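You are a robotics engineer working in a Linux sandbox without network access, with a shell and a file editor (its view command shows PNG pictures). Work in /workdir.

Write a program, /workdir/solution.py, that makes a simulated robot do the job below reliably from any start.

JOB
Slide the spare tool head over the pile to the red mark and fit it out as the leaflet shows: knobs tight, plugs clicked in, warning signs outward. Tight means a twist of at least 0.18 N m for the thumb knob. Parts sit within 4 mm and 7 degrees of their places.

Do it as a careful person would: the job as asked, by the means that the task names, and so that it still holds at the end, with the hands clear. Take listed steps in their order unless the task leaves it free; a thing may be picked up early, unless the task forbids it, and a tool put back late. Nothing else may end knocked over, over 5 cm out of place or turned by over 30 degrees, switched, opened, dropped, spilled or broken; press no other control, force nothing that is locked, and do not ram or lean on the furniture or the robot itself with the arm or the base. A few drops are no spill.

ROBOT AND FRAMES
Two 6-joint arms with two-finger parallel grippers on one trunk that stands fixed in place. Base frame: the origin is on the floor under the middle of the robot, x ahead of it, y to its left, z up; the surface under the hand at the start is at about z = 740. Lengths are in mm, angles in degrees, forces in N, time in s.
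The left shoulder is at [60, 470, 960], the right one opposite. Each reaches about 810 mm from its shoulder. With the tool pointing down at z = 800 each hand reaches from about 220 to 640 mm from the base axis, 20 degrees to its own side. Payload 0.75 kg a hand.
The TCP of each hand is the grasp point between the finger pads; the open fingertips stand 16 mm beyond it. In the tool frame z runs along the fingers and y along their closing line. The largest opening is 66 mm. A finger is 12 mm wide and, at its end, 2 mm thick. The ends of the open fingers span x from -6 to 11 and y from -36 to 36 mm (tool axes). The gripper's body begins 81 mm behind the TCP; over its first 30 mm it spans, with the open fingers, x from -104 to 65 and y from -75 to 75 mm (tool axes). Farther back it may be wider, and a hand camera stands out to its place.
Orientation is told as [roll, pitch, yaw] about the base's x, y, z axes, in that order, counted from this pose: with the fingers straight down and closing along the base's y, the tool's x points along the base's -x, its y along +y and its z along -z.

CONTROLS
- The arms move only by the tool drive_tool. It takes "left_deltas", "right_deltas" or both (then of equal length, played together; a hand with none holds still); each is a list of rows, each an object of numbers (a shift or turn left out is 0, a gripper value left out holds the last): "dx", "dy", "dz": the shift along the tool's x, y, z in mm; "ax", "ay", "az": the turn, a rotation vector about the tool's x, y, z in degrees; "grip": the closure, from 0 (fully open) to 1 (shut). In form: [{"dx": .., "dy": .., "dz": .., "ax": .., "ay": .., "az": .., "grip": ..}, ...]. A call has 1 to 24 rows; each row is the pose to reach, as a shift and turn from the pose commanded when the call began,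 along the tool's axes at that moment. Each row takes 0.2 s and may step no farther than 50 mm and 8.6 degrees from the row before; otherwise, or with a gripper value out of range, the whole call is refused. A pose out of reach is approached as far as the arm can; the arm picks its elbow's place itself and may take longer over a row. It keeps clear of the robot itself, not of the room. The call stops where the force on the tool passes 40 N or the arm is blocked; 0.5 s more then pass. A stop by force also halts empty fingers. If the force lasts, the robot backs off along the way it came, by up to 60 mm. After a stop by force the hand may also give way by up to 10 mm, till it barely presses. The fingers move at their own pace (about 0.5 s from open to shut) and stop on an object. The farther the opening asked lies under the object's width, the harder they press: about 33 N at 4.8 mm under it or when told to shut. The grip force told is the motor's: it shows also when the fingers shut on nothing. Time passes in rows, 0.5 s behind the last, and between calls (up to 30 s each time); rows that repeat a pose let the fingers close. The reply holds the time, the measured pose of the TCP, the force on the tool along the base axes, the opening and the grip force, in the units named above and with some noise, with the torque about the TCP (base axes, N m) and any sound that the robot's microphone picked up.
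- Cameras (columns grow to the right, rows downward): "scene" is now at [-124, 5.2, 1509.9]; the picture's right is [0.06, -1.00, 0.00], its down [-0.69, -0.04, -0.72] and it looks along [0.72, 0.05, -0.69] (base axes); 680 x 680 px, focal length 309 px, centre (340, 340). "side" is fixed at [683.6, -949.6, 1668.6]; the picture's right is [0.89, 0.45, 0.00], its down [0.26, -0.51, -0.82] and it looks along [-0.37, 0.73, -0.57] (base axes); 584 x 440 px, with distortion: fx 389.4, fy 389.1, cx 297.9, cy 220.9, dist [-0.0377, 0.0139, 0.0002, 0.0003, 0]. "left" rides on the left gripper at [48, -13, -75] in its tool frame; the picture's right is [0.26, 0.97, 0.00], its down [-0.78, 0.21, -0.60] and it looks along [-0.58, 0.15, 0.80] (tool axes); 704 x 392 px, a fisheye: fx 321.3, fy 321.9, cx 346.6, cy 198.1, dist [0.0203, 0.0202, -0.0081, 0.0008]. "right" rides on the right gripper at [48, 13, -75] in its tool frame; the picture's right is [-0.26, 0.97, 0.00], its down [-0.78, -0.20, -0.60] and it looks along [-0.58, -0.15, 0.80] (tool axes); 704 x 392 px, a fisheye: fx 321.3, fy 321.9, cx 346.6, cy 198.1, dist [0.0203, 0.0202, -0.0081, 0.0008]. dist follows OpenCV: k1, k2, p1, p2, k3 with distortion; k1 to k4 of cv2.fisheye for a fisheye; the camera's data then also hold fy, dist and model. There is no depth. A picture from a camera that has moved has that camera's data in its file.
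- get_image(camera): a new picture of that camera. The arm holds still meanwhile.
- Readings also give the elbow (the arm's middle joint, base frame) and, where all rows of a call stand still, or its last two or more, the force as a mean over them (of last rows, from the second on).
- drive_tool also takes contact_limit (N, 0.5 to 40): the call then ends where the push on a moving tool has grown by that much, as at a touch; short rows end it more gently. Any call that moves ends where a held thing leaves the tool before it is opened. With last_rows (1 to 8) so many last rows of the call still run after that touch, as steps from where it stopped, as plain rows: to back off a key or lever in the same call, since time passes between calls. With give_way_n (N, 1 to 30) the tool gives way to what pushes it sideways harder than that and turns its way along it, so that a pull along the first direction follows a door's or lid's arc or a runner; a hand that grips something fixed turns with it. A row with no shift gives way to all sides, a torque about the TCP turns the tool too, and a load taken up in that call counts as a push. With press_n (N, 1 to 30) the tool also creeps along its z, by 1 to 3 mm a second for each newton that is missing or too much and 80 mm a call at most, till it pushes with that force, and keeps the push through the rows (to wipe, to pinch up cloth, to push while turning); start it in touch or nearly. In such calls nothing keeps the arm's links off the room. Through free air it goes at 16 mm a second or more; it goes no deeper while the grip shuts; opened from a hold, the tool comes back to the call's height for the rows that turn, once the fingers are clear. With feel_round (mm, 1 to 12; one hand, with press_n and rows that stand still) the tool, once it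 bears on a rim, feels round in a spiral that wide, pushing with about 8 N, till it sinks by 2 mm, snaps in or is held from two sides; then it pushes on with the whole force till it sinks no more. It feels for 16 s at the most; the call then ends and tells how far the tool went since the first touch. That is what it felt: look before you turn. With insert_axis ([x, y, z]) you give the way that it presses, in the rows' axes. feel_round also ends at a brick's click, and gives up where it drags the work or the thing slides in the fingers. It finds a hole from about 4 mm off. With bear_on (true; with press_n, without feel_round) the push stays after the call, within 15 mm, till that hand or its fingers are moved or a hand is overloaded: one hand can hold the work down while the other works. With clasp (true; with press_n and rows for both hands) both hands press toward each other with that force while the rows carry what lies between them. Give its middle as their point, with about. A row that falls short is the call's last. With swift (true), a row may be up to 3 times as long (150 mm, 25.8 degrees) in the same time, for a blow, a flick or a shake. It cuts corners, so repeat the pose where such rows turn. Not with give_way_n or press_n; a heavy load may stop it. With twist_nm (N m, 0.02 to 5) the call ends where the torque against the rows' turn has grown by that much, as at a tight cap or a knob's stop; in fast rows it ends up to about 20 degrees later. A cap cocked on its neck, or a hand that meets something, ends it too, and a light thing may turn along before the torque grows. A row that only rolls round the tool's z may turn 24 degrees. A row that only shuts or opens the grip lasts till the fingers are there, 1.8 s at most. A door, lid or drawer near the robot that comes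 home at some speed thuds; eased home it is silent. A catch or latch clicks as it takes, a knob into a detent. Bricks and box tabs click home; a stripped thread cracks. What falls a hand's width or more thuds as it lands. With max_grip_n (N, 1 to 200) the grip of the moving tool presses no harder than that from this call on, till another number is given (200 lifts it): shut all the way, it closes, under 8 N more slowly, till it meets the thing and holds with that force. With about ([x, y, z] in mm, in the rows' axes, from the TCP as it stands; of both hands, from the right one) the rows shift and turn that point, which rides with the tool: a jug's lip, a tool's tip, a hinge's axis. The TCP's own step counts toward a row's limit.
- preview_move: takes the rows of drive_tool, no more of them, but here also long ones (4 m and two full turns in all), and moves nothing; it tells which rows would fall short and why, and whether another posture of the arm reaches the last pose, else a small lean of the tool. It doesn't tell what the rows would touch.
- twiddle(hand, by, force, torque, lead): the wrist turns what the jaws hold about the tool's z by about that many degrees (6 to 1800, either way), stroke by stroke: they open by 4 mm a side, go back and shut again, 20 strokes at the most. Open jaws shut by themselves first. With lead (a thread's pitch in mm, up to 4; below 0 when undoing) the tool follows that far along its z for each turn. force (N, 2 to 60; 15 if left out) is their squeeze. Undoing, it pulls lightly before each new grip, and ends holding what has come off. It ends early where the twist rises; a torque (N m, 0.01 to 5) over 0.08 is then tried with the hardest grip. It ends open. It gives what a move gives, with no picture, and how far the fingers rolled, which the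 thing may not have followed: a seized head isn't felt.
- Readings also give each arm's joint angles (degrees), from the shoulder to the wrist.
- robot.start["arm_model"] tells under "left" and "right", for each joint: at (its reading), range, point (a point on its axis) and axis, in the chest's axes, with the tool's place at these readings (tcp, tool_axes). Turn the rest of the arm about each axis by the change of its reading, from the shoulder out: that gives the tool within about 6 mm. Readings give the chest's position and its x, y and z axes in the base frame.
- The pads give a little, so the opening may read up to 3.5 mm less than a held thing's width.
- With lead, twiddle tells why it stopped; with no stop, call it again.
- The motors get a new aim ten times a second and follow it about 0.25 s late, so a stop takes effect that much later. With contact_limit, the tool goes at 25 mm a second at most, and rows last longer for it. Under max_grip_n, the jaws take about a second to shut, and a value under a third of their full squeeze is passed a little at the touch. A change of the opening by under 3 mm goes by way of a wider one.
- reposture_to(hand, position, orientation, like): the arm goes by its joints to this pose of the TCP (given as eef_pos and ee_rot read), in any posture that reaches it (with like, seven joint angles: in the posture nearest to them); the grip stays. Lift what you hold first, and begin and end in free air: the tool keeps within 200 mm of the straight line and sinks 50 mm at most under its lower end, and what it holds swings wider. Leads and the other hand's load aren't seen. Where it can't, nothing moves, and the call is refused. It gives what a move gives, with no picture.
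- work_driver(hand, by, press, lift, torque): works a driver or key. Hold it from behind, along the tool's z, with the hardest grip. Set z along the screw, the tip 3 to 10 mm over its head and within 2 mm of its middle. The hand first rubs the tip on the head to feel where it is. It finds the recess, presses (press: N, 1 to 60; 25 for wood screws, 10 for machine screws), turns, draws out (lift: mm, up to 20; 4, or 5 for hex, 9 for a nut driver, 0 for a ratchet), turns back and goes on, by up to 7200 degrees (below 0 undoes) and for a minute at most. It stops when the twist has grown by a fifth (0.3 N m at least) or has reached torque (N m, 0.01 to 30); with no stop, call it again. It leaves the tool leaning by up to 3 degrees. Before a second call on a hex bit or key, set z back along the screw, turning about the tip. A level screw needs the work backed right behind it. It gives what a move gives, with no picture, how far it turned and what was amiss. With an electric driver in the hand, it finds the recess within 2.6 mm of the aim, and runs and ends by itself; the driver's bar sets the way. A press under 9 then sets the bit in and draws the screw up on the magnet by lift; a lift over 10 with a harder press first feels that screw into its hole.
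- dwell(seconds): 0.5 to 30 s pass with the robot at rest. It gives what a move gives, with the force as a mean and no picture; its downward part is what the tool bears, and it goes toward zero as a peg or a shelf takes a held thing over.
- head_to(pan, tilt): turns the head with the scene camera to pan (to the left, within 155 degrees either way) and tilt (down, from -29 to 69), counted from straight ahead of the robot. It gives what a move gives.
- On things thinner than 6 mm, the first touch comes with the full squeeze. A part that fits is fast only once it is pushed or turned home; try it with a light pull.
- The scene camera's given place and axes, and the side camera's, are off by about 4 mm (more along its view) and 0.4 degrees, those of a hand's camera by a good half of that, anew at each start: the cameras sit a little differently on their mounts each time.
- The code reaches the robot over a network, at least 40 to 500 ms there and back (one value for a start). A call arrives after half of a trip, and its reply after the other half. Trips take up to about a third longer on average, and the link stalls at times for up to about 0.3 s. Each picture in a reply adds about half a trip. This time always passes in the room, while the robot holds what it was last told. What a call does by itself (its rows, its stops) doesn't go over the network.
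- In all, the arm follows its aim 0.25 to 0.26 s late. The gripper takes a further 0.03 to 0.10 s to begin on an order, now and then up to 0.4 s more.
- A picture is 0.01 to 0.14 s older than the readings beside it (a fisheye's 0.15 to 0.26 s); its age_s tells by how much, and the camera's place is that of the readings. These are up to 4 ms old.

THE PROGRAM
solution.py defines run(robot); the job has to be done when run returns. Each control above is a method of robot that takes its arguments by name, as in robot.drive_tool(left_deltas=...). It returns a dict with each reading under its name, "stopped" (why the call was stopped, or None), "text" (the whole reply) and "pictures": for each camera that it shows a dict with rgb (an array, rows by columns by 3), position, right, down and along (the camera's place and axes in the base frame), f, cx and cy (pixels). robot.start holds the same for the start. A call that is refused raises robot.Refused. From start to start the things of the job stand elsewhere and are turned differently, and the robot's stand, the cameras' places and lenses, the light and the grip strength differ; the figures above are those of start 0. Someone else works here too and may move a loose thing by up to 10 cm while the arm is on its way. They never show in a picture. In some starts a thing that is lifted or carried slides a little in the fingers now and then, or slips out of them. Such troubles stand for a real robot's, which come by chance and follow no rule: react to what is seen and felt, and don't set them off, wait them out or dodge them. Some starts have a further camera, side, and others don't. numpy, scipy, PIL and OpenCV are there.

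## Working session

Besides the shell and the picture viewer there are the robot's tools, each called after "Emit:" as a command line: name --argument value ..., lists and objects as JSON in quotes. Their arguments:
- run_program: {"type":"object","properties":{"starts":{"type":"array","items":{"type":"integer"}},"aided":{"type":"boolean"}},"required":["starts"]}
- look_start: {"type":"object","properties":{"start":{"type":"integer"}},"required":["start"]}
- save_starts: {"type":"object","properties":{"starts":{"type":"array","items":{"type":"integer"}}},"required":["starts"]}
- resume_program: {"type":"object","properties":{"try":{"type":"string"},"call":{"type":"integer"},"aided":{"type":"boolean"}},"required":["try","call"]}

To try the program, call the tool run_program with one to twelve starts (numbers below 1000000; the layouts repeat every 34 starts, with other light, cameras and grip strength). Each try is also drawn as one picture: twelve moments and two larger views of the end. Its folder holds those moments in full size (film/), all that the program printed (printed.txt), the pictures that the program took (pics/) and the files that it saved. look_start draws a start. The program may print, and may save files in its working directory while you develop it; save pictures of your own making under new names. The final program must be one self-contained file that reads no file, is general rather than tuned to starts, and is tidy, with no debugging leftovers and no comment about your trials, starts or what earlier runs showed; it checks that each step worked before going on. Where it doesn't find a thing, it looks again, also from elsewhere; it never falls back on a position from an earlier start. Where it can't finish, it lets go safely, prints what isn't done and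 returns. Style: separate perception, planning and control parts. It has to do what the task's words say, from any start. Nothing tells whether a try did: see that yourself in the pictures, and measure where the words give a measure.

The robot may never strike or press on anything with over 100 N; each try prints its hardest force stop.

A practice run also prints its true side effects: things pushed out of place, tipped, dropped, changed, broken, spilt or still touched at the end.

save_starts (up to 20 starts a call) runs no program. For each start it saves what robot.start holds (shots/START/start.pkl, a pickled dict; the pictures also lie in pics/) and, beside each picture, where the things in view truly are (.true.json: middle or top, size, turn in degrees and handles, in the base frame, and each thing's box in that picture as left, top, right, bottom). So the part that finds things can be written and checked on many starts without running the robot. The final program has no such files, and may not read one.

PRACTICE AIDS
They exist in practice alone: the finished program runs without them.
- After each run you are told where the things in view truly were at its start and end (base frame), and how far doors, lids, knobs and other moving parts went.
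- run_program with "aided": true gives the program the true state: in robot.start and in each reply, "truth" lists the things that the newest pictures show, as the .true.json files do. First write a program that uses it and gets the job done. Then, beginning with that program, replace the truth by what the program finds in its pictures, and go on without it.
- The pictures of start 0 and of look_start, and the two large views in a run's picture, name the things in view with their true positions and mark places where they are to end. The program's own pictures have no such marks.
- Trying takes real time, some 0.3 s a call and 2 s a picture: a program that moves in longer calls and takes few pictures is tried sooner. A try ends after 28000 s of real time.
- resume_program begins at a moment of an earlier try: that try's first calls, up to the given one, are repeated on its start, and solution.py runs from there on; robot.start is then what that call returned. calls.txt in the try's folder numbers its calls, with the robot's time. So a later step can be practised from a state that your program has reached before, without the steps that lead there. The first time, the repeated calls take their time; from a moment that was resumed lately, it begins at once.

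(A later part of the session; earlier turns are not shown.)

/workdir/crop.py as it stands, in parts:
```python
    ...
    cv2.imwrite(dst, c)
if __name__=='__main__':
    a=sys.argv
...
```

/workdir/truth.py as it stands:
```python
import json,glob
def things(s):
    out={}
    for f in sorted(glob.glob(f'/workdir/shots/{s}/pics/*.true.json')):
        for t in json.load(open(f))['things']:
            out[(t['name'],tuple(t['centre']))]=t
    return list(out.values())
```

Emit:
run_program --starts '[6]'

```text
start 6: the program ran to its end; ended at 159 s after 123 calls; force stops 0; side effects: none; picture: runs/004_start6/film.png
truly, at the start (base frame, mm): lifting sucker middle [517.0, 438.0, 777.0], turned -86.0 degrees; forwarding sucker middle [666.0, 248.0, 777.0], turned -93.0 degrees; sheet separator middle [432.0, -484.0, 774.0], turned 37.0 degrees; rear guide middle [445.0, -290.0, 777.0], turned -90.0 degrees; lifting sucker middle [268.0, 38.0, 777.0], turned 48.0 degrees; forwarding sucker middle [271.0, 203.0, 777.0], turned -108.0 degrees; sheet separator middle [641.0, -423.0, 774.0], turned -178.0 degrees; rear guide middle [445.0, -380.0, 777.0], turned -90.0 degrees; sucker guard middle [515.0, -335.0, 764.0], turned -90.0 degrees; blower nozzle middle [303.0, -14.0, 763.0], turned -1.0 degrees; thumb knob middle [313.0, -225.0, 754.0], turned 87.0 degrees; blower nozzle middle [310.0, -101.0, 763.0], turned -56.0 degrees; thumb knob middle [579.0, -290.0, 754.0], turned 141.0 degrees; vacuum valve middle [522.0, 226.0, 752.0], turned 168.0 degrees; spare tool head middle [439.0, 21.0, 836.0], slid to 0.0 (shut 0.0, open 40.0)
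truly, at the end (base frame, mm): lifting sucker middle [517.0, 438.0, 777.0], turned -86.0 degrees; forwarding sucker middle [666.0, 248.0, 777.0], turned -93.0 degrees; sheet separator middle [432.0, -484.0, 774.0], turned 37.0 degrees; rear guide middle [445.0, -290.0, 777.0], turned -90.0 degrees; lifting sucker middle [268.0, 38.0, 777.0], turned 48.0 degrees; forwarding sucker middle [271.0, 203.0, 777.0], turned -108.0 degrees; sheet separator middle [641.0, -423.0, 774.0], turned -178.0 degrees; rear guide middle [445.0, -380.0, 777.0], turned -90.0 degrees; sucker guard middle [515.0, -335.0, 764.0], turned -90.0 degrees; blower nozzle middle [303.0, -14.0, 763.0], turned -1.0 degrees; thumb knob middle [313.0, -225.0, 754.0], turned 87.0 degrees; blower nozzle middle [310.0, -101.0, 763.0], turned -56.0 degrees; thumb knob middle [579.0, -290.0, 754.0], turned 141.0 degrees; vacuum valve middle [522.0, 226.0, 752.0], turned 168.0 degrees; leaflet middle [738.0, -39.0, 873.0], turned -97.0 degrees; spare tool head middle [439.0, 21.0, 836.0], slid to -0.0 (shut 0.0, open 40.0)
truly, parts that move: spare tool head slides from 0 (shut) to 40 (open) mm: 0 at the start, 0 to 0 on the way, -0 at the end
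4  2.4] [ 0.4 -0.1 -0.1] F [-15.9, -2.4, 0.2] w 66.0 0.0 
 r t 109.8 cmd [ 525.9 -388.1  942. ] err [ -3.6   1.1 -20. ] [0.  2.1 0.1] F [-1.1, 0.0, -7.1] w 66.0 0.0 
 r t 112.6 cmd [ 301.  -225.3  807.7] err [4.6 1.  6.6] [ 0.6 -1.1  0.4] F [-1.4, -1.0, 2.6] w 66.0 0.0 
 r t 114.8 cmd [ 268.2 -253.   807.3] err [ 1.9 -0.3 -3. ] [-0.9  0.7 -0.3] F [6.9, 8.4, -6.3] w 66.0 0.0 
 r t 116.3 cmd [ 241.9 -273.4  805.1] err [ 8.1  2.2 -2.6] [-2.4  2.1 -0.6] F [8.8, 6.2, -6.5] w 66.0 0.0 
 r t 119.1 cmd [ 305.7 -277.3  807.3] err [2.5 3.2 1.3] [-1.3  1.1 -0.5] F [-9.4, -4.3, 2.1] w 66.0 0.1 
 r t 122.9 cmd [ 262.8 -208.7  807.3] err [ 6.7  1.6 -0.1] [-1.5  1.1  0.4] F [-4.5, -9.7, 1.1] w 66.0 0.0 
 r t 127.9 cmd [ 336.7 -254.   807.2] err [3.1 3.5 0.5] [-1.4  1.3 -0.2] F [-8.8, -5.8, 2.5] w 66.0 0.0 
 r t 129.7 cmd [ 336.7 -254.   907.2] err [  3.1   2.9 -14.4] [-2.5  2.7  0. ] F [-0.5, 0.6, -8.8] w 66.0 0.1 
 r t 133.5 cmd [ 350. -200. 1020.] err [ 9.6  7.4 -2.8] [-1.6  1.3  0.4] F [-10.9, -10.5, -5.8] w 66.0 0.0 
skip h12
skip h13
skip h14
 r t 135.0 cmd [372.6 -85.3 931.9] err [ 4.4  4.2 -6.4] [-2.   1.6  0.1] F [-10.9, -12.2, -2.0] w 66.0 0.1 
 r t 137.0 cmd [372.6   4.7 931.9] err [  7.7   2.2 -11.1] [-2.1  1.4  0.1] F [-6.9, -13.1, -1.7] w 66.0 0.1 
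skip h17
 r t 139.5 cmd [ 384.7 -147.3  934.3] err [  9.3   7.2 -21. ] [-3.1  2.5 -0. ] F [12.6, 12.2, -1.4] w 66.0 0.2 
 r t 141.3 cmd [384.7 -57.3 934.3] err [ 8.7  4.1 -7.8] [-1.7  1.2  0.1] F [-11.8, -14.2, -2.0] w 66.0 0.2 
 r t 143.2 cmd [384.7  32.7 934.3] err [ 10.3   4.8 -12.8] [-2.2  1.4  0.1] F [-7.7, -11.3, -0.8] w 66.0 0.1 
 r t 145.9 cmd [ 350. -200. 1020.] err [ 11.2  12.9 -13.2] [-2.1  1.9  0.5] F [11.5, 10.2, 0.7] w 66.0 0.1 
 r t 148.1 cmd [ 330. -450. 1050.] err [13.1 14.3 -0.6] [-1.3  2.1  0.1] F [13.2, 1.7, 3.3] w 66.0 0.0 
 l t 150.9 cmd [ 450.  100. 1000.] err [ 36.9 -38.1 -58.8] [7.6 6.8 0.1] F [-12.4, 13.4, -2.1] w 66.0 0.1 
 l t 152.7 cmd [560.  90. 925.] err [ 27.9 -32.9 -71.5] [ 7.5  6.5 -0.2] F [-14.2, 12.4, 2.5] w 66.0 0.0 
 l t 154.2 cmd [600.  90. 925.] err [ 28.5 -31.7 -80.6] [ 7.7  6.7 -0.3] F [-15.3, 12.5, 0.4] w 66.0 0.0 
 l t 155.6 cmd [560.  30. 925.] err [ 57.3  11.6 -79.8] [ 7.3  6.3 -0.4] F [-9.5, 9.6, 2.1] w 66.0 0.0 
 l t 157.0 cmd [600.  30. 925.] err [ 15.4  14.  -93. ] [ 7.9  6.9 -0.3] F [2.6, -2.2, -0.2] w 66.0 0.1 
 l t 158.4 cmd [560. -30. 925.] err [ 42.5  53.6 -80.7] [ 7.1  6.  -0.4] F [-11.0, 11.2, 3.0] w 66.0 0.0 
OUT OF REACH [600. -30. 925.] 625.3015015261221
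```

```bash
cd /workdir; cut -c1-130 runs/004_start6/printed.txt | head -52; ls runs/004_start6/cap/*.png | xargs -n1 basename | tr '\n' ' '
cat > mont.py <<'E'
import sys,cv2,numpy as np
def mont(files,dst,cols=2,s=1.0,gam=0.75,box=None):
    ims=[]
    for f in files:
        im=cv2.imread(f) if isinstance(f,str) else f
        if box: im=im[box[1]:box[3],box[0]:box[2]]
        im=(255*(im/255.)**gam).astype('uint8')
        if s!=1: im=cv2.resize(im,None,fx=s,fy=s,interpolation=cv2.INTER_CUBIC if s>1 else cv2.INTER_AREA)
        im=np.ascontiguousarray(im)
        if isinstance(f,str): cv2.putText(im,f.split('/')[-1][:-4],(5,18),0,0.6,(0,255,0),1)
        ims.append(im)
    h=max(i.shape[0] for i in ims); w=max(i.shape[1] for i in ims)
    ims=[cv2.copyMakeBorder(i,0,h-i.shape[0],0,w-i.shape[1],0) for i in ims]
    while len(ims)%cols: ims.append(np.zeros_like(ims[0]))
    cv2.imwrite(dst,np.vstack([np.hstack(ims[i:i+cols]) for i in range(0,len(ims),cols)]))
if __name__=='__main__':
    mont(sys.argv[4:],sys.argv[1],int(sys.argv[2]),float(sys.argv[3]))
E
python3 mont.py v/a.png 2 1 runs/004_start6/cap/h{3,5,9,10,11,15,18,19}.png
```

```text
 r t 1.5 cmd [ 330. -450. 1050.] err [ 2.9  1.2 -1.7] [0.1 0.5 0.1] F [11.2, 1.3, 2.5] w 66.0 0.0 
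skip h0
skip h1
skip h2
 l t 2.9 cmd [370.4 110.8 931.9] err [-1.  -3.3 10.4] [-0.6 -0.5 -0. ] F [2.2, -3.7, 5.3] w 66.0 0.0 
 l t 4.7 cmd [370.4  20.8 931.9] err [0.2 2.5 0.4] [-0.2 -0.  -0.1] F [-12.1, 18.3, -4.8] w 66.0 0.1 
skip h5
skip h6
skip h7
skip h8
 l t 6.4 cmd [332.5 -64.4 919.2] err [1.2 1.7 3.6] [ 0.1 -0.  -0.2] F [-11.2, 23.5, -5.5] w 66.0 0.0 
 l t 8.2 cmd [374.8  23.4 876.7] err [ -0.    1.4 -13.2] [1.6 0.7 0. ] F [10.9, -18.0, -1.8] w 66.0 0.0 
 l t 10.0 cmd [374.8 113.4 876.7] err [-1.6 -1.1 -7.8] [0.9 0.9 0.1] F [10.0, -12.4, -2.4] w 66.0 0.1 
 l t 12.0 cmd [ 350.  200. 1000.] err [ -1.8  -0.1 -11.9] [0.8 0.9 0.2] F [-1.2, 0.6, -6.9] w 66.0 0.0 
 l t 13.8 cmd [245.8 216.  851.8] err [ 4.6 -2.8  8.2] [-0.8 -0.8  0.4] F [2.3, -2.8, 4.2] w 66.0 0.1 
 l t 15.7 cmd [214.3 249.9 851.9] err [ 1.1 -0.8  0.1] [0.4 0.5 0.2] F [6.4, -7.7, -1.9] w 66.0 0.2 
 l t 17.3 cmd [161.4 302.8 849.5] err [ 27.7 -28.    2.1] [7.8 6.2 0.3] F [7.6, -7.5, -2.4] w 66.0 0.1 
 l t 19.1 cmd [161.4 302.8 949.5] err [ 36.8 -38.8  -6. ] [8.  6.3 0.2] F [1.6, -1.1, -8.0] w 66.0 0.0 
 l t 21.3 cmd [246.2  56.2 851.8] err [ 30.3 -22.2 -40. ] [7.6 5.6 0.4] F [-7.9, 18.3, 1.2] w 66.0 0.1 
 l t 23.2 cmd [222.9  96.2 851.9] err [ 26.1 -22.5 -42.2] [9.1 6.4 0.1] F [6.9, -13.3, -5.2] w 66.0 0.0 
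 l t 25.1 cmd [182.8 159.3 849.5] err [ 41.  -42.9 -30.7] [13.7  8.8  0. ] F [7.3, -11.8, -4.0] w 65.8 0.0 
 l t 26.9 cmd [182.8 159.3 949.5] err [ 50.9 -63.6 -39.6] [14.2  9.1 -0.4] F [-0.7, 0.7, -6.3] w 66.0 0.0 
 l t 28.9 cmd [276.9   7.  851.9] err [ 16.  -11.5 -42.7] [ 5.4  4.7 -0.3] F [-4.8, 9.5, 2.6] w 66.0 0.0 
 l t 31.0 cmd [248.3  54.2 852.3] err [ 17.4  -8.  -49.6] [ 6.4  5.2 -0. ] F [7.0, -13.2, -4.2] w 66.0 0.0 
 l t 32.8 cmd [197.4 131.3 851. ] err [ 26.4 -24.4 -31.6] [8.3 6.3 0.1] F [5.8, -10.8, -4.4] w 65.8 0.1 
 l t 34.5 cmd [197.4 131.3 951. ] err [ 32.6 -34.6 -38.7] [ 8.8  6.5 -0.2] F [-1.6, 0.6, -8.7] w 66.0 0.1 
 l t 37.0 cmd [461.2 229.2 916.1] err [ 30.6 -37.1 -45.9] [ 7.1  6.5 -0.7] F [-17.7, 12.5, -0.8] w 66.0 0.1 
 l t 39.1 cmd [367.7 269.5 916.9] err [ 33.1 -33.7 -39.3] [ 8.1  7.8 -0.1] F [11.0, -7.4, -1.2] w 66.0 0.1 
skip vv2
 l t 40.9 cmd [ 367.7  269.5 1016.9] err [ 42.8 -44.5 -43.8] [8.2 7.6 0.2] F [-1.1, 1.7, -7.6] w 66.0 0.1 
 l t 43.1 cmd [490.4 428.1 851.8] err [ 23.1 -30.8 -17.9] [ 6.6  5.9 -0.7] F [-18.1, 4.0, 1.3] w 66.0 0.1 
 l t 45.1 cmd [444.1 427.7 851.9] err [ 26.3 -29.9 -24.6] [ 6.9  8.  -0.2] F [13.6, -2.8, -4.1] w 66.0 0.0 
 l t 47.0 cmd [369.4 424.1 849.5] err [ 28.4 -28.3 -11.6] [7.3 7.  0.2] F [10.8, -3.6, -4.5] w 66.0 0.0 
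 l t 48.7 cmd [369.4 424.1 949.5] err [ 35.7 -37.7 -19.6] [ 7.4  7.4 -0.1] F [-0.3, 1.2, -7.2] w 66.0 0.1 
 l t 50.3 cmd [ 330.  450. 1050.] err [ 46.8 -51.5  -3. ] [ 6.6  5.6 -0.3] F [-10.5, 2.8, -5.5] w 66.0 0.0 
 r t 52.3 cmd [ 421.4 -473.3  842.4] err [-0.4  3.5  3.1] [ 0.3 -0.7  0.1] F [-12.8, 0.5, -0.2] w 66.0 0.0 
 r t 54.5 cmd [ 367.4 -467.6  841.7] err [ 0.1  0.9 -4.4] [0.4 1.1 0.1] F [10.9, -0.7, -4.9] w 66.0 0.0 
 r t 56.2 cmd [ 322.8 -460.8  840.7] err [ 0.3  0.1 -1.3] [ 0.4  0.6 -0.1] F [11.9, -0.4, -4.9] w 66.0 0.1 
 r t 58.8 cmd [ 377.9 -523.   841.7] err [0.8 3.6 2.4] [ 0.7 -0.5 -0.4] F [-9.9, 4.6, 0.9] w 66.0 0.1 
 r t 62.6 cmd [ 403.  -424.   841.7] err [-1.6  0.2  1.9] [ 0.6 -0.6  0.2] F [-10.9, -3.3, 0.7] w 66.0 0.0 
 r t 67.6 cmd [ 426.  -532.3  843.7] err [-1.3  3.2  1.1] [ 0.7 -0.4 -0.3] F [-12.1, 2.7, -0.4] w 66.0 0.1 
 r t 69.4 cmd [ 426.  -532.3  943.7] err [ -4.5   0.8 -14.9] [ 1.   1.6 -0. ] F [0.1, -0.5, -8.8] w 66.0 0.1 
 r t 72.5 cmd [ 432.8 -373.   840.5] err [ 0.9 -1.4  3.6] [ 0.2 -0.6  0.2] F [-15.1, -4.3, 1.6] w 66.0 0.0 
 r t 74.6 cmd [ 381.8 -381.2  841.1] err [ 0.6  0.7 -3.6] [-0.1  1.2  0.2] F [11.7, 1.4, -4.7] w 66.0 0.1 
 r t 76.2 cmd [ 337.9 -386.2  841.1] err [ 3.6  0.8 -3.1] [-0.2  1.  -0.4] F [10.8, 1.5, -6.1] w 66.0 0.1 
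 r t 78.8 cmd [ 405.3 -429.2  841.1] err [-1.8  3.4  2.4] [ 0.6 -0.5 -0.3] F [-11.2, 1.2, 0.7] w 66.0 0.1 
 r t 82.6 cmd [ 403.5 -332.4  841.1] err [-0.5 -1.4  2.6] [ 0.3 -0.5  0.1] F [-10.6, -6.2, 1.6] w 66.0 0.1 
 r t 87.6 cmd [ 451.6 -425.4  842.6] err [-2.4  1.4  1.9] [ 0.5 -0.3 -0.3] F [-12.9, -0.9, 0.7] w 66.0 0.0 
 r t 89.3 cmd [ 451.6 -425.4  942.6] err [ -0.9   0.1 -13.3] [ 0.2  1.6 -0.1] F [0.2, 1.5, -8.7] w 66.0 0.0 
 r t 92.9 cmd [ 499.7 -327.3  842.2] err [ 1.6 -0.5  1.3] [ 0.4 -0.4  0.1] F [-20.6, -7.7, 1.2] w 66.0 0.1 
 r t 95.1 cmd [ 438.2 -341.   842.5] err [-1.   0.4 -7.7] [-0.4  1.7 -0. ] F [13.0, 3.5, -4.7] w 66.0 0.1 
 r t 96.7 cmd [ 387.2 -350.   841.1] err [ 0.3  0.5 -4.1] [-0.3  1.2  0.1] F [10.6, 2.9, -5.9] w 66.0 0.1 
bn0.png bn1.png bn2.png fs0.png fs1.png fs2.png h10.png h11.png h15.png h16.png h18.png h19.png h20.png h3.png h4.png h9.png leaf00.png leaf01.png leaf10.png leaf11.png leaf20.png leaf21.png ls0.png ls1.png ls2.png ls20.png ls21.png ls22.png rg0.png rg1.png rg2.png rg3.png rg4.png rg5.png sg0.png sg1.png sg2.png sg3.png sg4.png sg5.png ss0.png ss1.png ss2.png ss3.png ss4.png ss5.png tk0.png tk1.png tk2.png tk3.png tk4.png tk5.png vv0.png vv1.png [ WARN:0@0.039] global loadsave.cpp:275 findDecoder imread_('runs/004_start6/cap/h5.png'): can't open/read file: check file path/integrity
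Traceback (most recent call last):
  File "/workdir/mont.py", line 17, in <module>
    mont(sys.argv[4:],sys.argv[1],int(sys.argv[2]),float(sys.argv[3]))
    ~~~~^^^^^^^^^^^^^^^^^^^^^^^^^^^^^^^^^^^^^^^^^^^^^^^^^^^^^^^^^^^^^^
  File "/workdir/mont.py", line 7, in mont
    im=(255*(im/255.)**gam).astype('uint8')
             ~~^~~~~
TypeError: unsupported operand type(s) for /: 'NoneType' and 'float'
```

View /workdir/v/a.png

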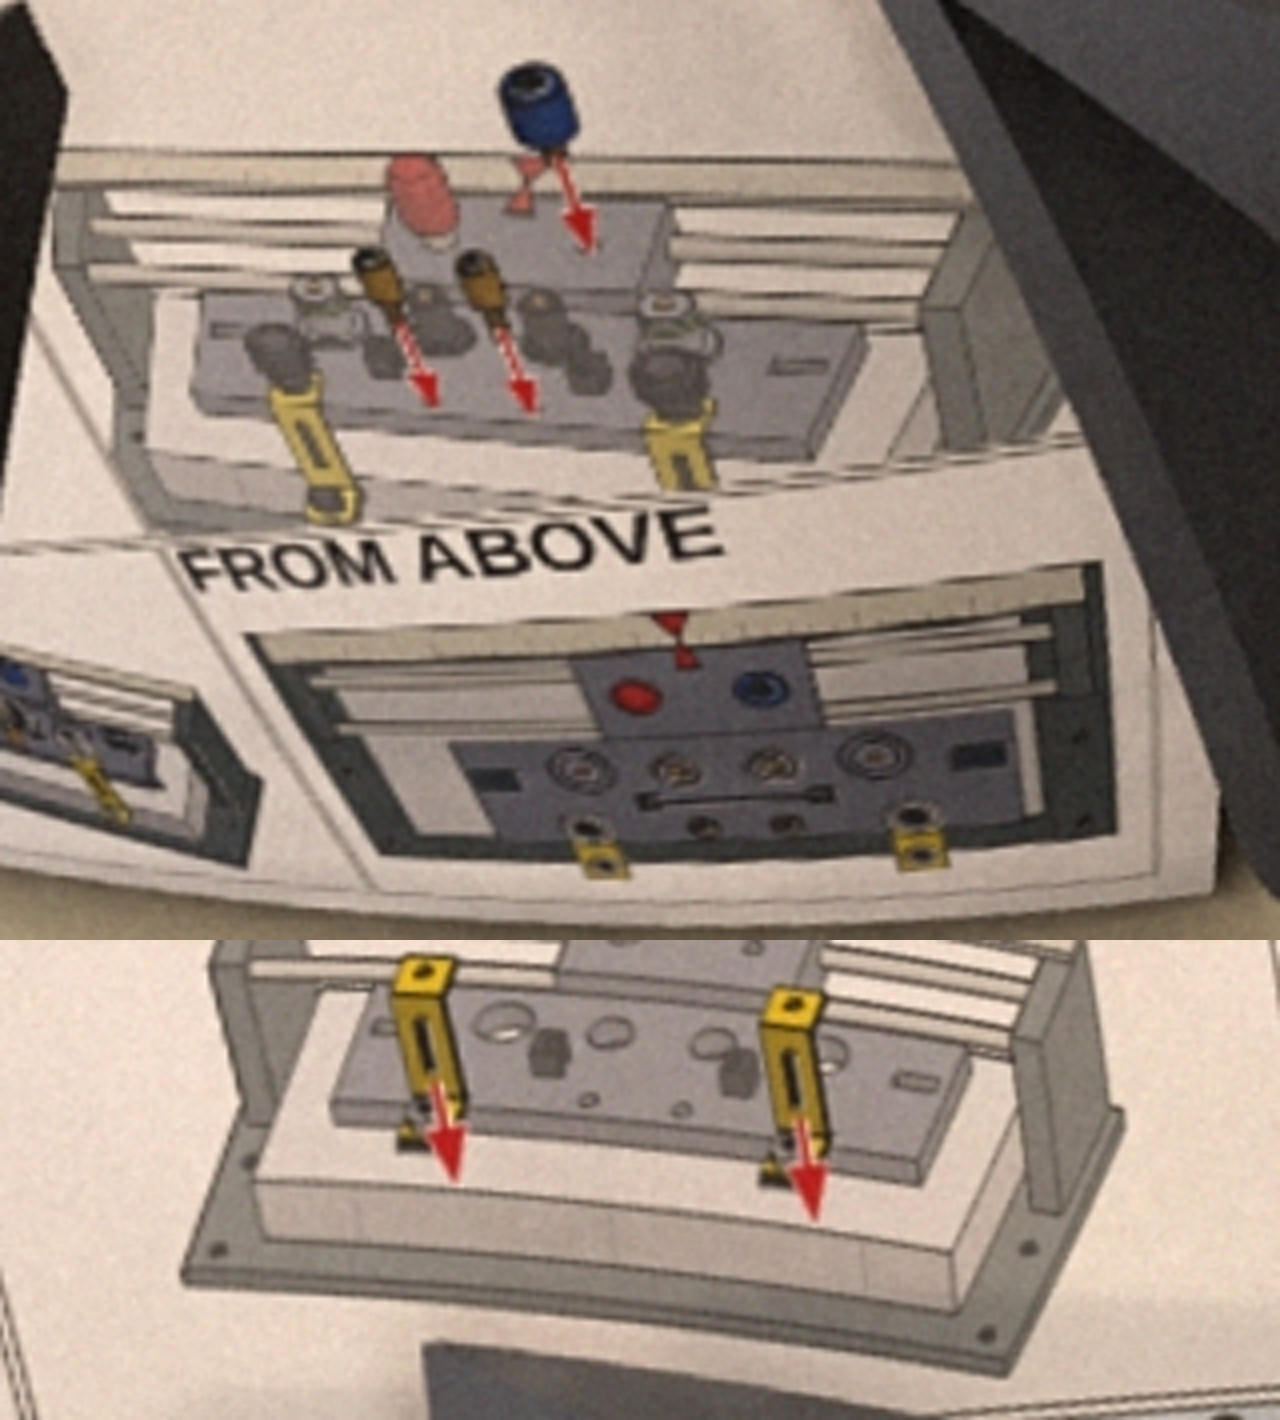

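```bash
cd /workdir; python3 mont.py v/a.png 2 1.15 runs/004_start6/cap/h{3,4,9,10,11,15,18,19}.png
```

```text
(no output)
```

View /workdir/v/a.png

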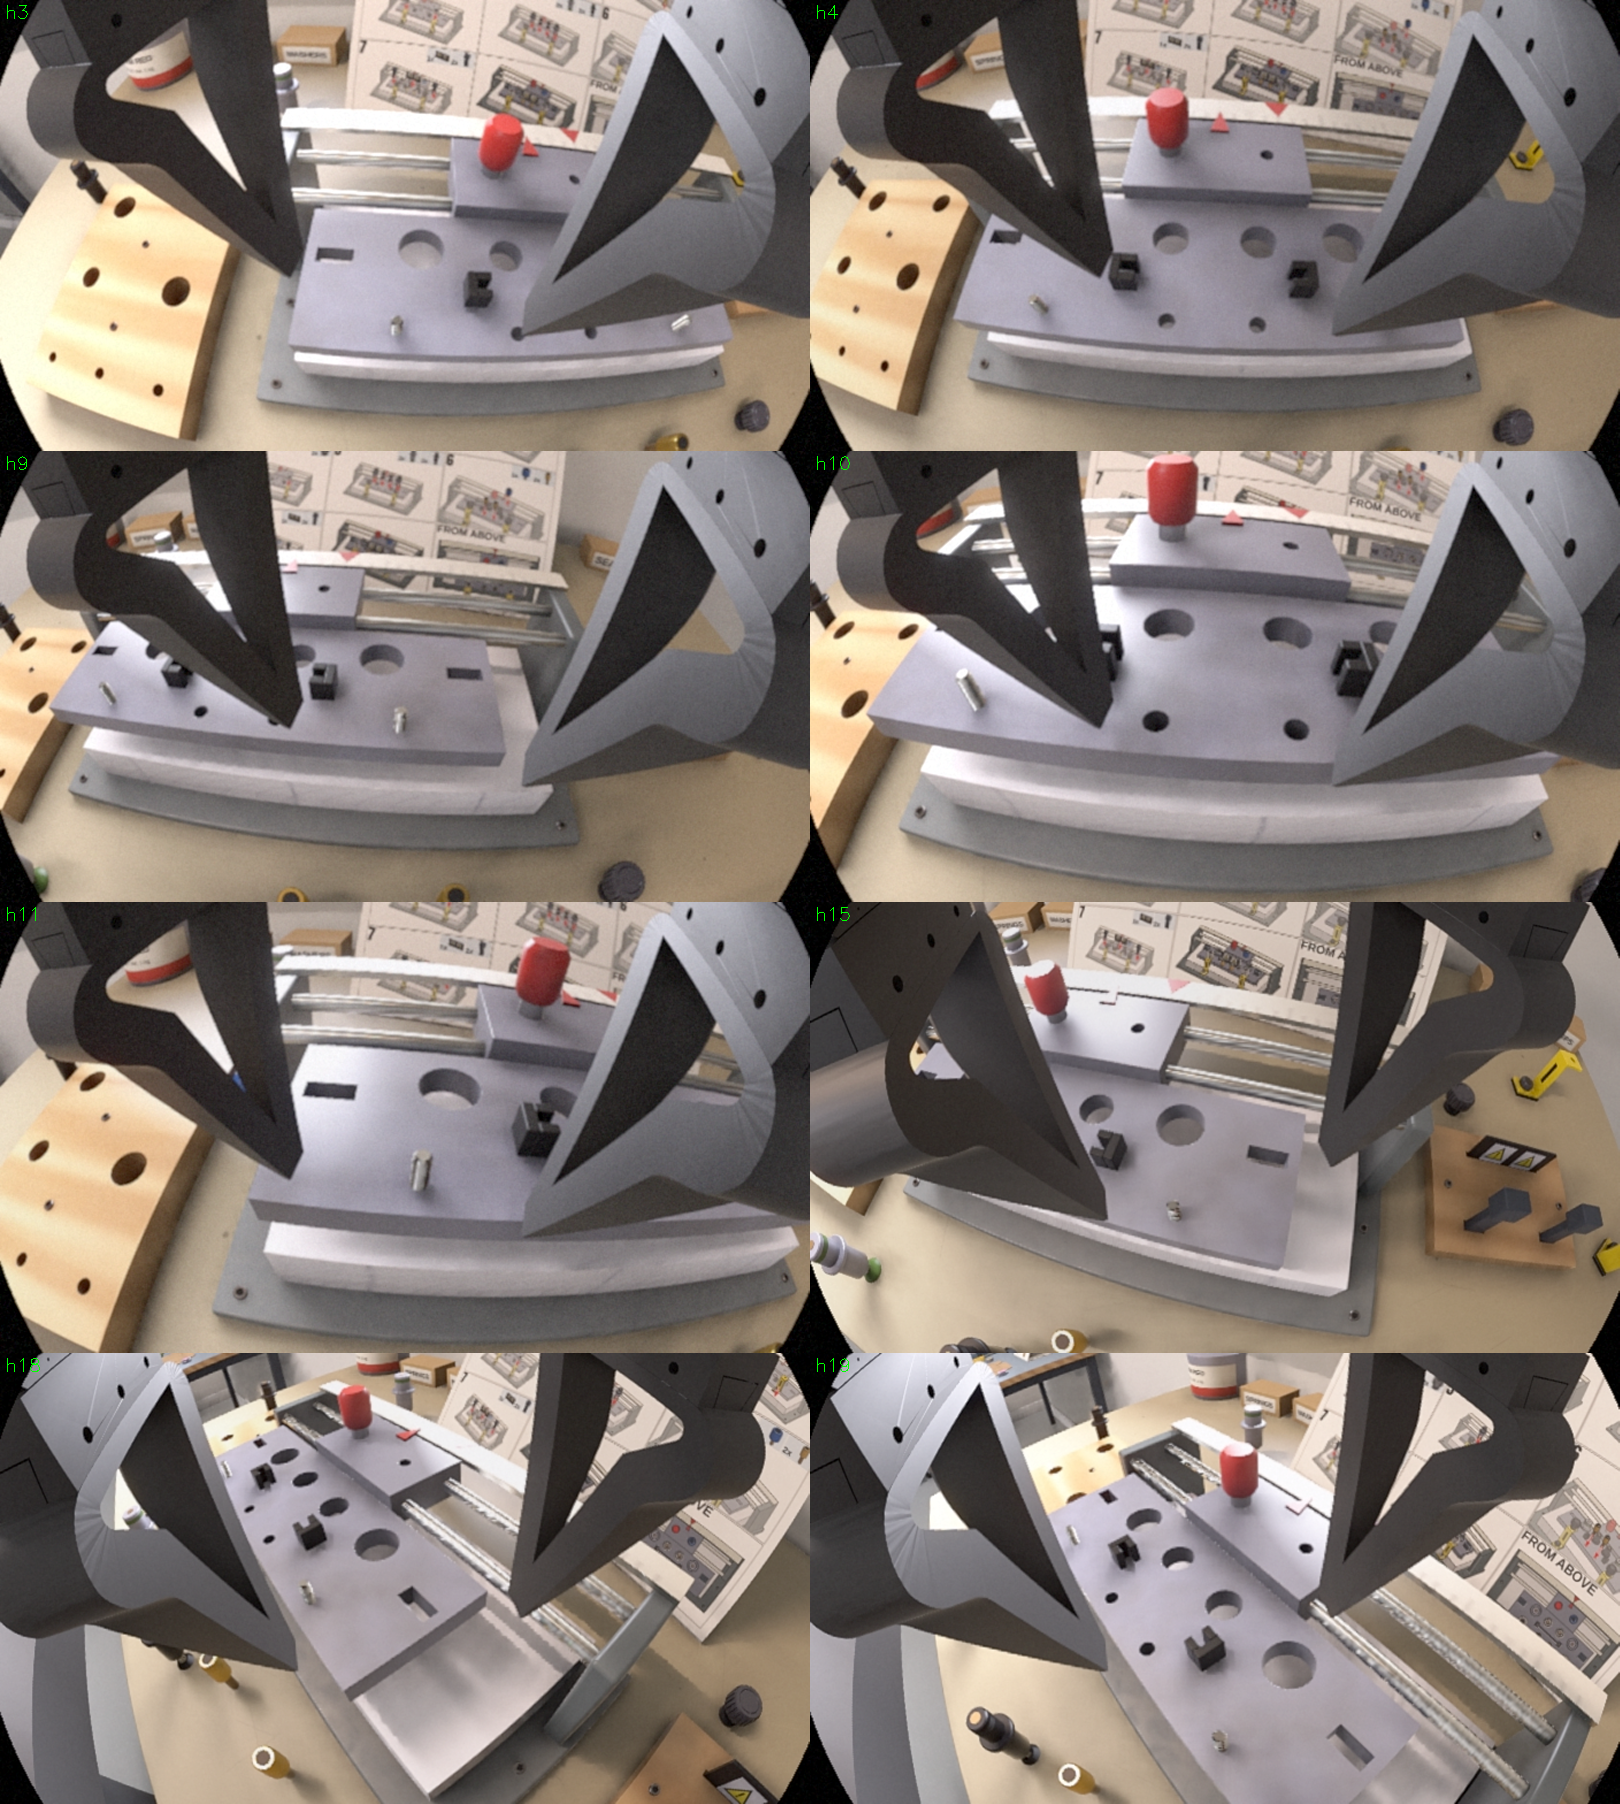

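```bash
cd /workdir; python3 - <<'E'
from mont import mont
d='runs/004_start6/cap/'
mont([d+n+'.png' for n in 'fs0 fs1 fs2 ls0 ls1 ls2 bn1 bn2 vv0 ls21 tk1 tk2'.split()],'v/a.png',4,1.7,box=(235,140,475,392))
mont([d+n+'.png' for n in 'ss0 ss1 ss2 ss3 ss4 ss5 rg0 rg2 rg3 sg0 sg2 sg3'.split()],'v/b.png',4,1.7,box=(235,140,475,392))
E
```

```text
(no output)
```

View /workdir/v/a.png

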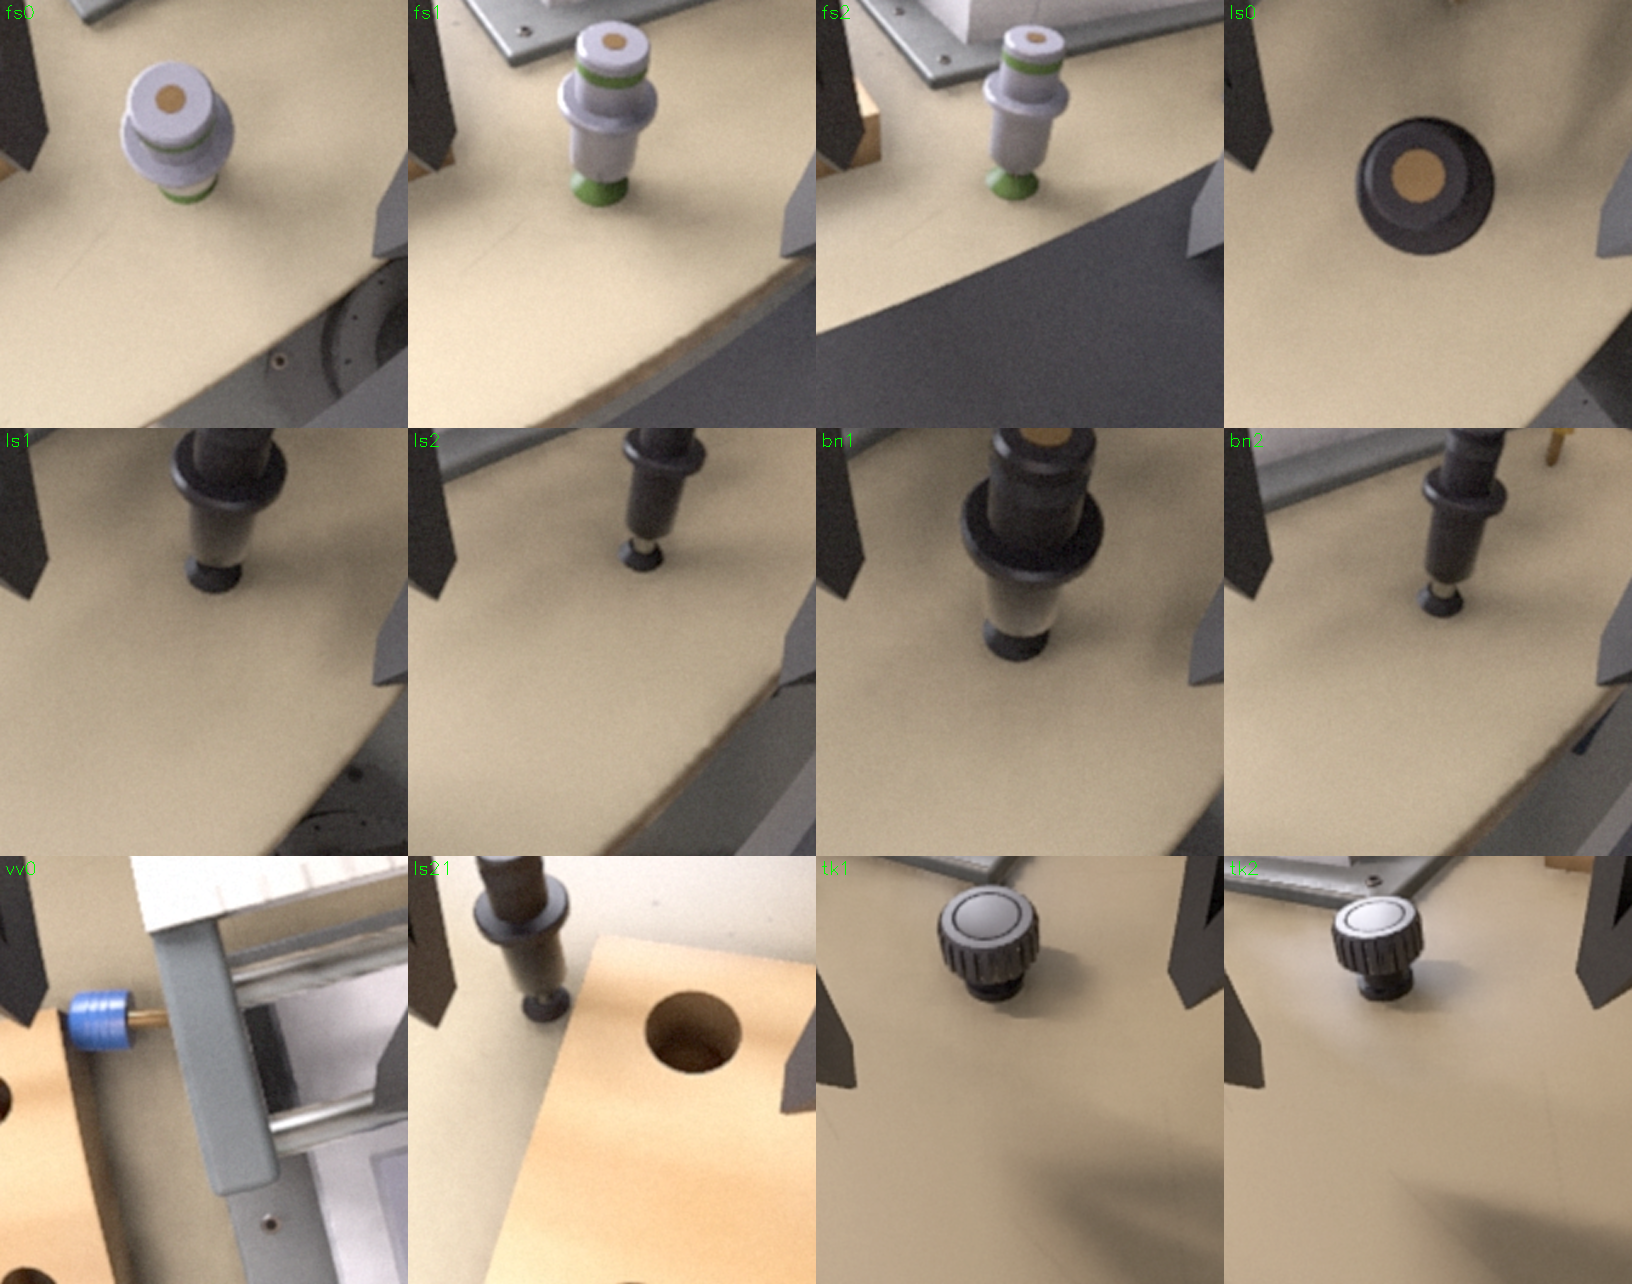

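View /workdir/v/b.png

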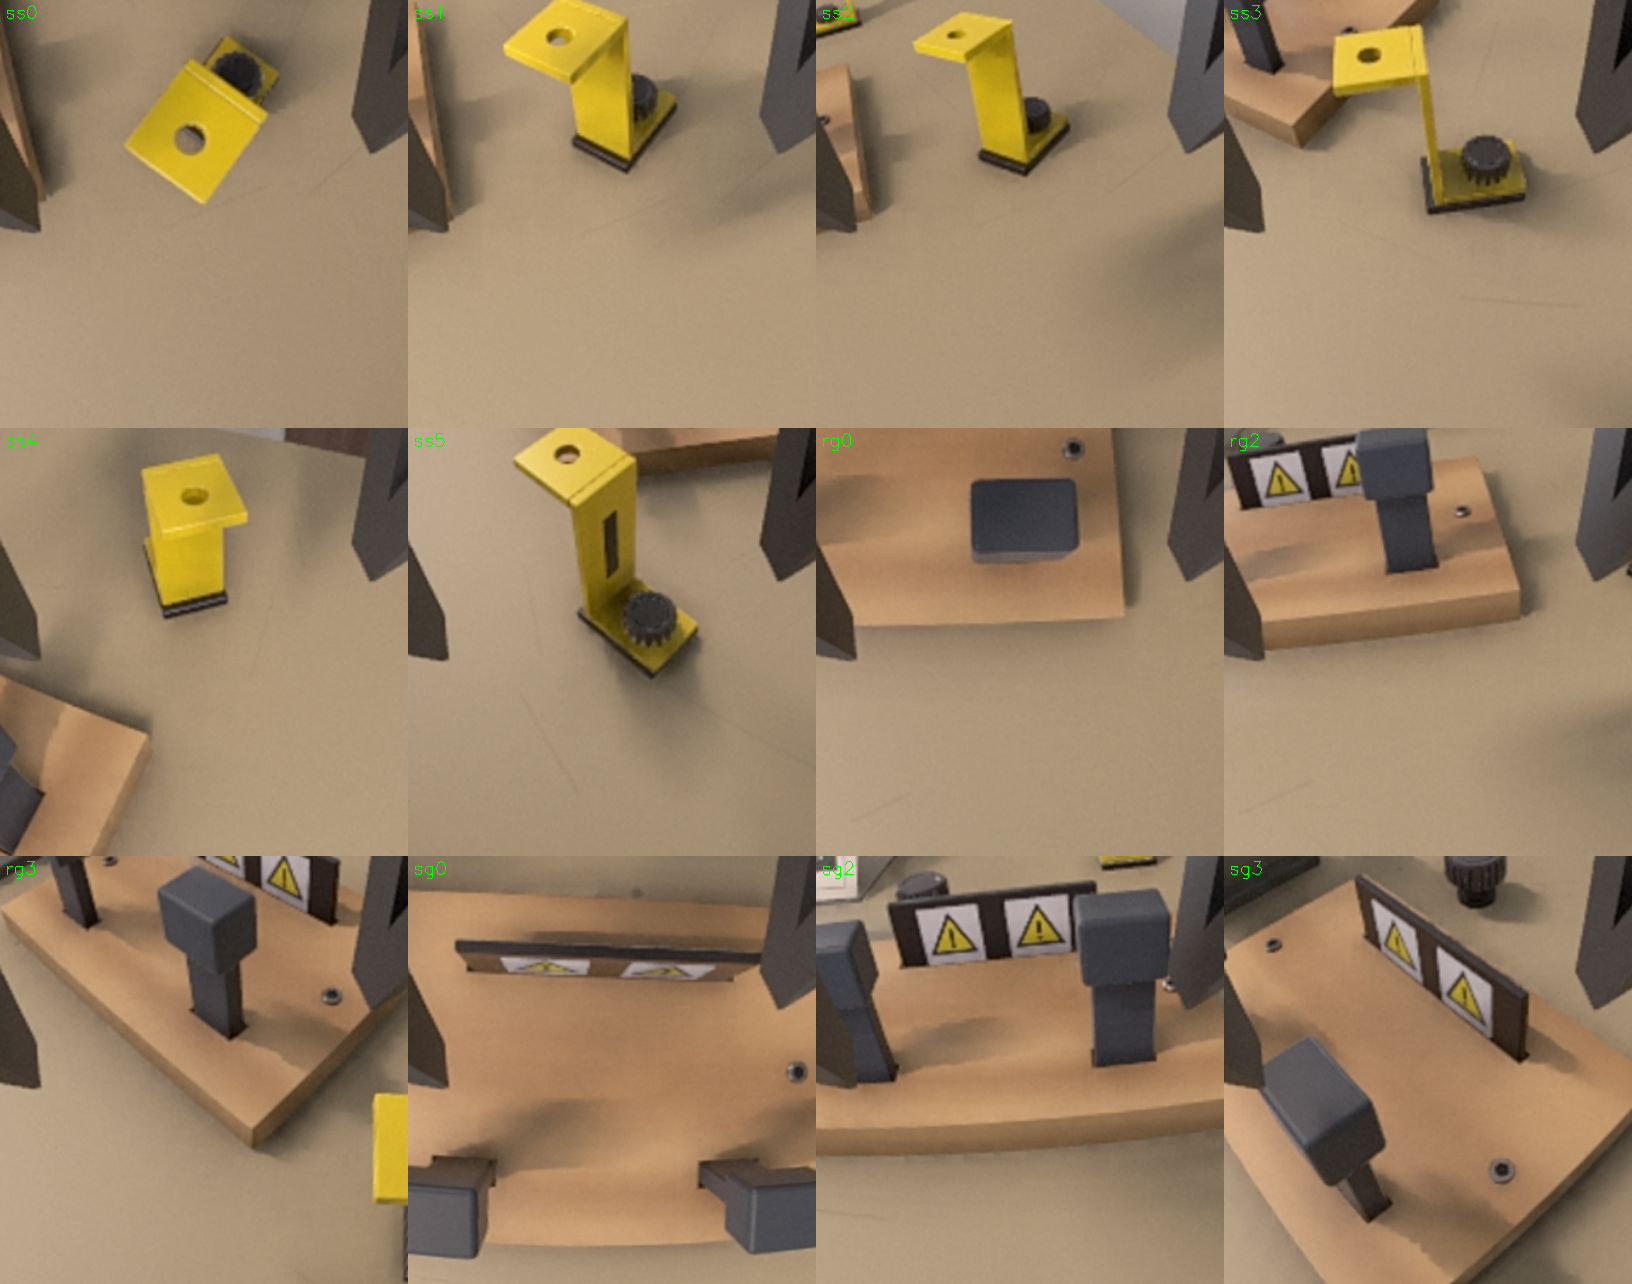

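```bash
cd /workdir; python3 - <<'E'
from truth import *
import numpy as np
for s in range(20):
    T=things(s); h=[t for t in T if t['name']=='spare tool head'][0]['centre']
    for t in T:
        if t.get('tilt',0) or t.get('foot_top_z',[740])[0]!=740: print(s,np.array(t['centre'])-[h[0],h[1],0],{k:v for k,v in t.items() if k!='box'})
import cv2
W=1500;S=1.5
im=np.full((int(700*S),int(1400*S),3),255,np.uint8)
col={'bn':(0,140,200),'fs':(0,160,0),'ls':(0,0,0),'vv':(255,0,0),'ss':(0,220,220),'tk':(200,0,200),'rg':(128,128,128),'sg':(0,0,255),'sth':(0,0,255),'l':(0,0,0)}
P=lambda x,y:(int((650-y)*S),int((350-x)*S))
for s in range(20):
    T=things(s); h=[t for t in T if t['name']=='spare tool head'][0]['centre']
    for t in T:
        k=''.join(w[0] for w in t['name'].split()); c=np.array(t['centre'])-h
        cv2.circle(im,P(c[0],c[1]),8,col[k],-1); cv2.putText(im,str(s),P(c[0]+5,c[1]-5),0,.4,(0,0,0))
for x in range(-300,301,100): cv2.line(im,P(x,650),P(x,-750),(200,200,200)); cv2.putText(im,str(x),P(x,650),0,.5,(0,0,0))
for y in range(-700,601,100): cv2.line(im,P(350,y),P(-350,y),(200,200,200)); cv2.putText(im,str(y),P(330,y),0,.5,(0,0,0))
cv2.imwrite('v/a.png',cv2.resize(im[:950,100:2000],None,fx=.8,fy=.8,interpolation=cv2.INTER_AREA))
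E
```

```text
5 [-136.  243.  766.] {'name': 'blower nozzle', 'centre': [353.0, 314.0, 766.0], 'size': [16.0, 16.0, 46.0], 'yaw': -137.0, 'tilt': 7, 'foot_top_z': [742.0, 791.0]}
6 [ 83. 205. 752.] {'name': 'vacuum valve', 'centre': [522.0, 226.0, 752.0], 'size': [24.0, 24.0, 42.0], 'yaw': 168.0, 'tilt': 90, 'foot_top_z': [738.0, 766.0]}
16 [ 98. 268. 766.] {'name': 'blower nozzle', 'centre': [587.0, 239.0, 766.0], 'size': [16.0, 16.0, 46.0], 'yaw': 1.0, 'tilt': 7, 'foot_top_z': [742.0, 790.0]}
17 [-136.  341.  766.] {'name': 'blower nozzle', 'centre': [353.0, 362.0, 766.0], 'size': [16.0, 16.0, 46.0], 'yaw': 19.0, 'tilt': 7, 'foot_top_z': [742.0, 791.0]}
17 [-12. 165. 771.] {'name': 'vacuum valve', 'centre': [477.0, 186.0, 771.0], 'size': [24.0, 24.0, 42.0], 'yaw': 84.0, 'tilt': 0, 'foot_top_z': [750.0, 793.0]}
```

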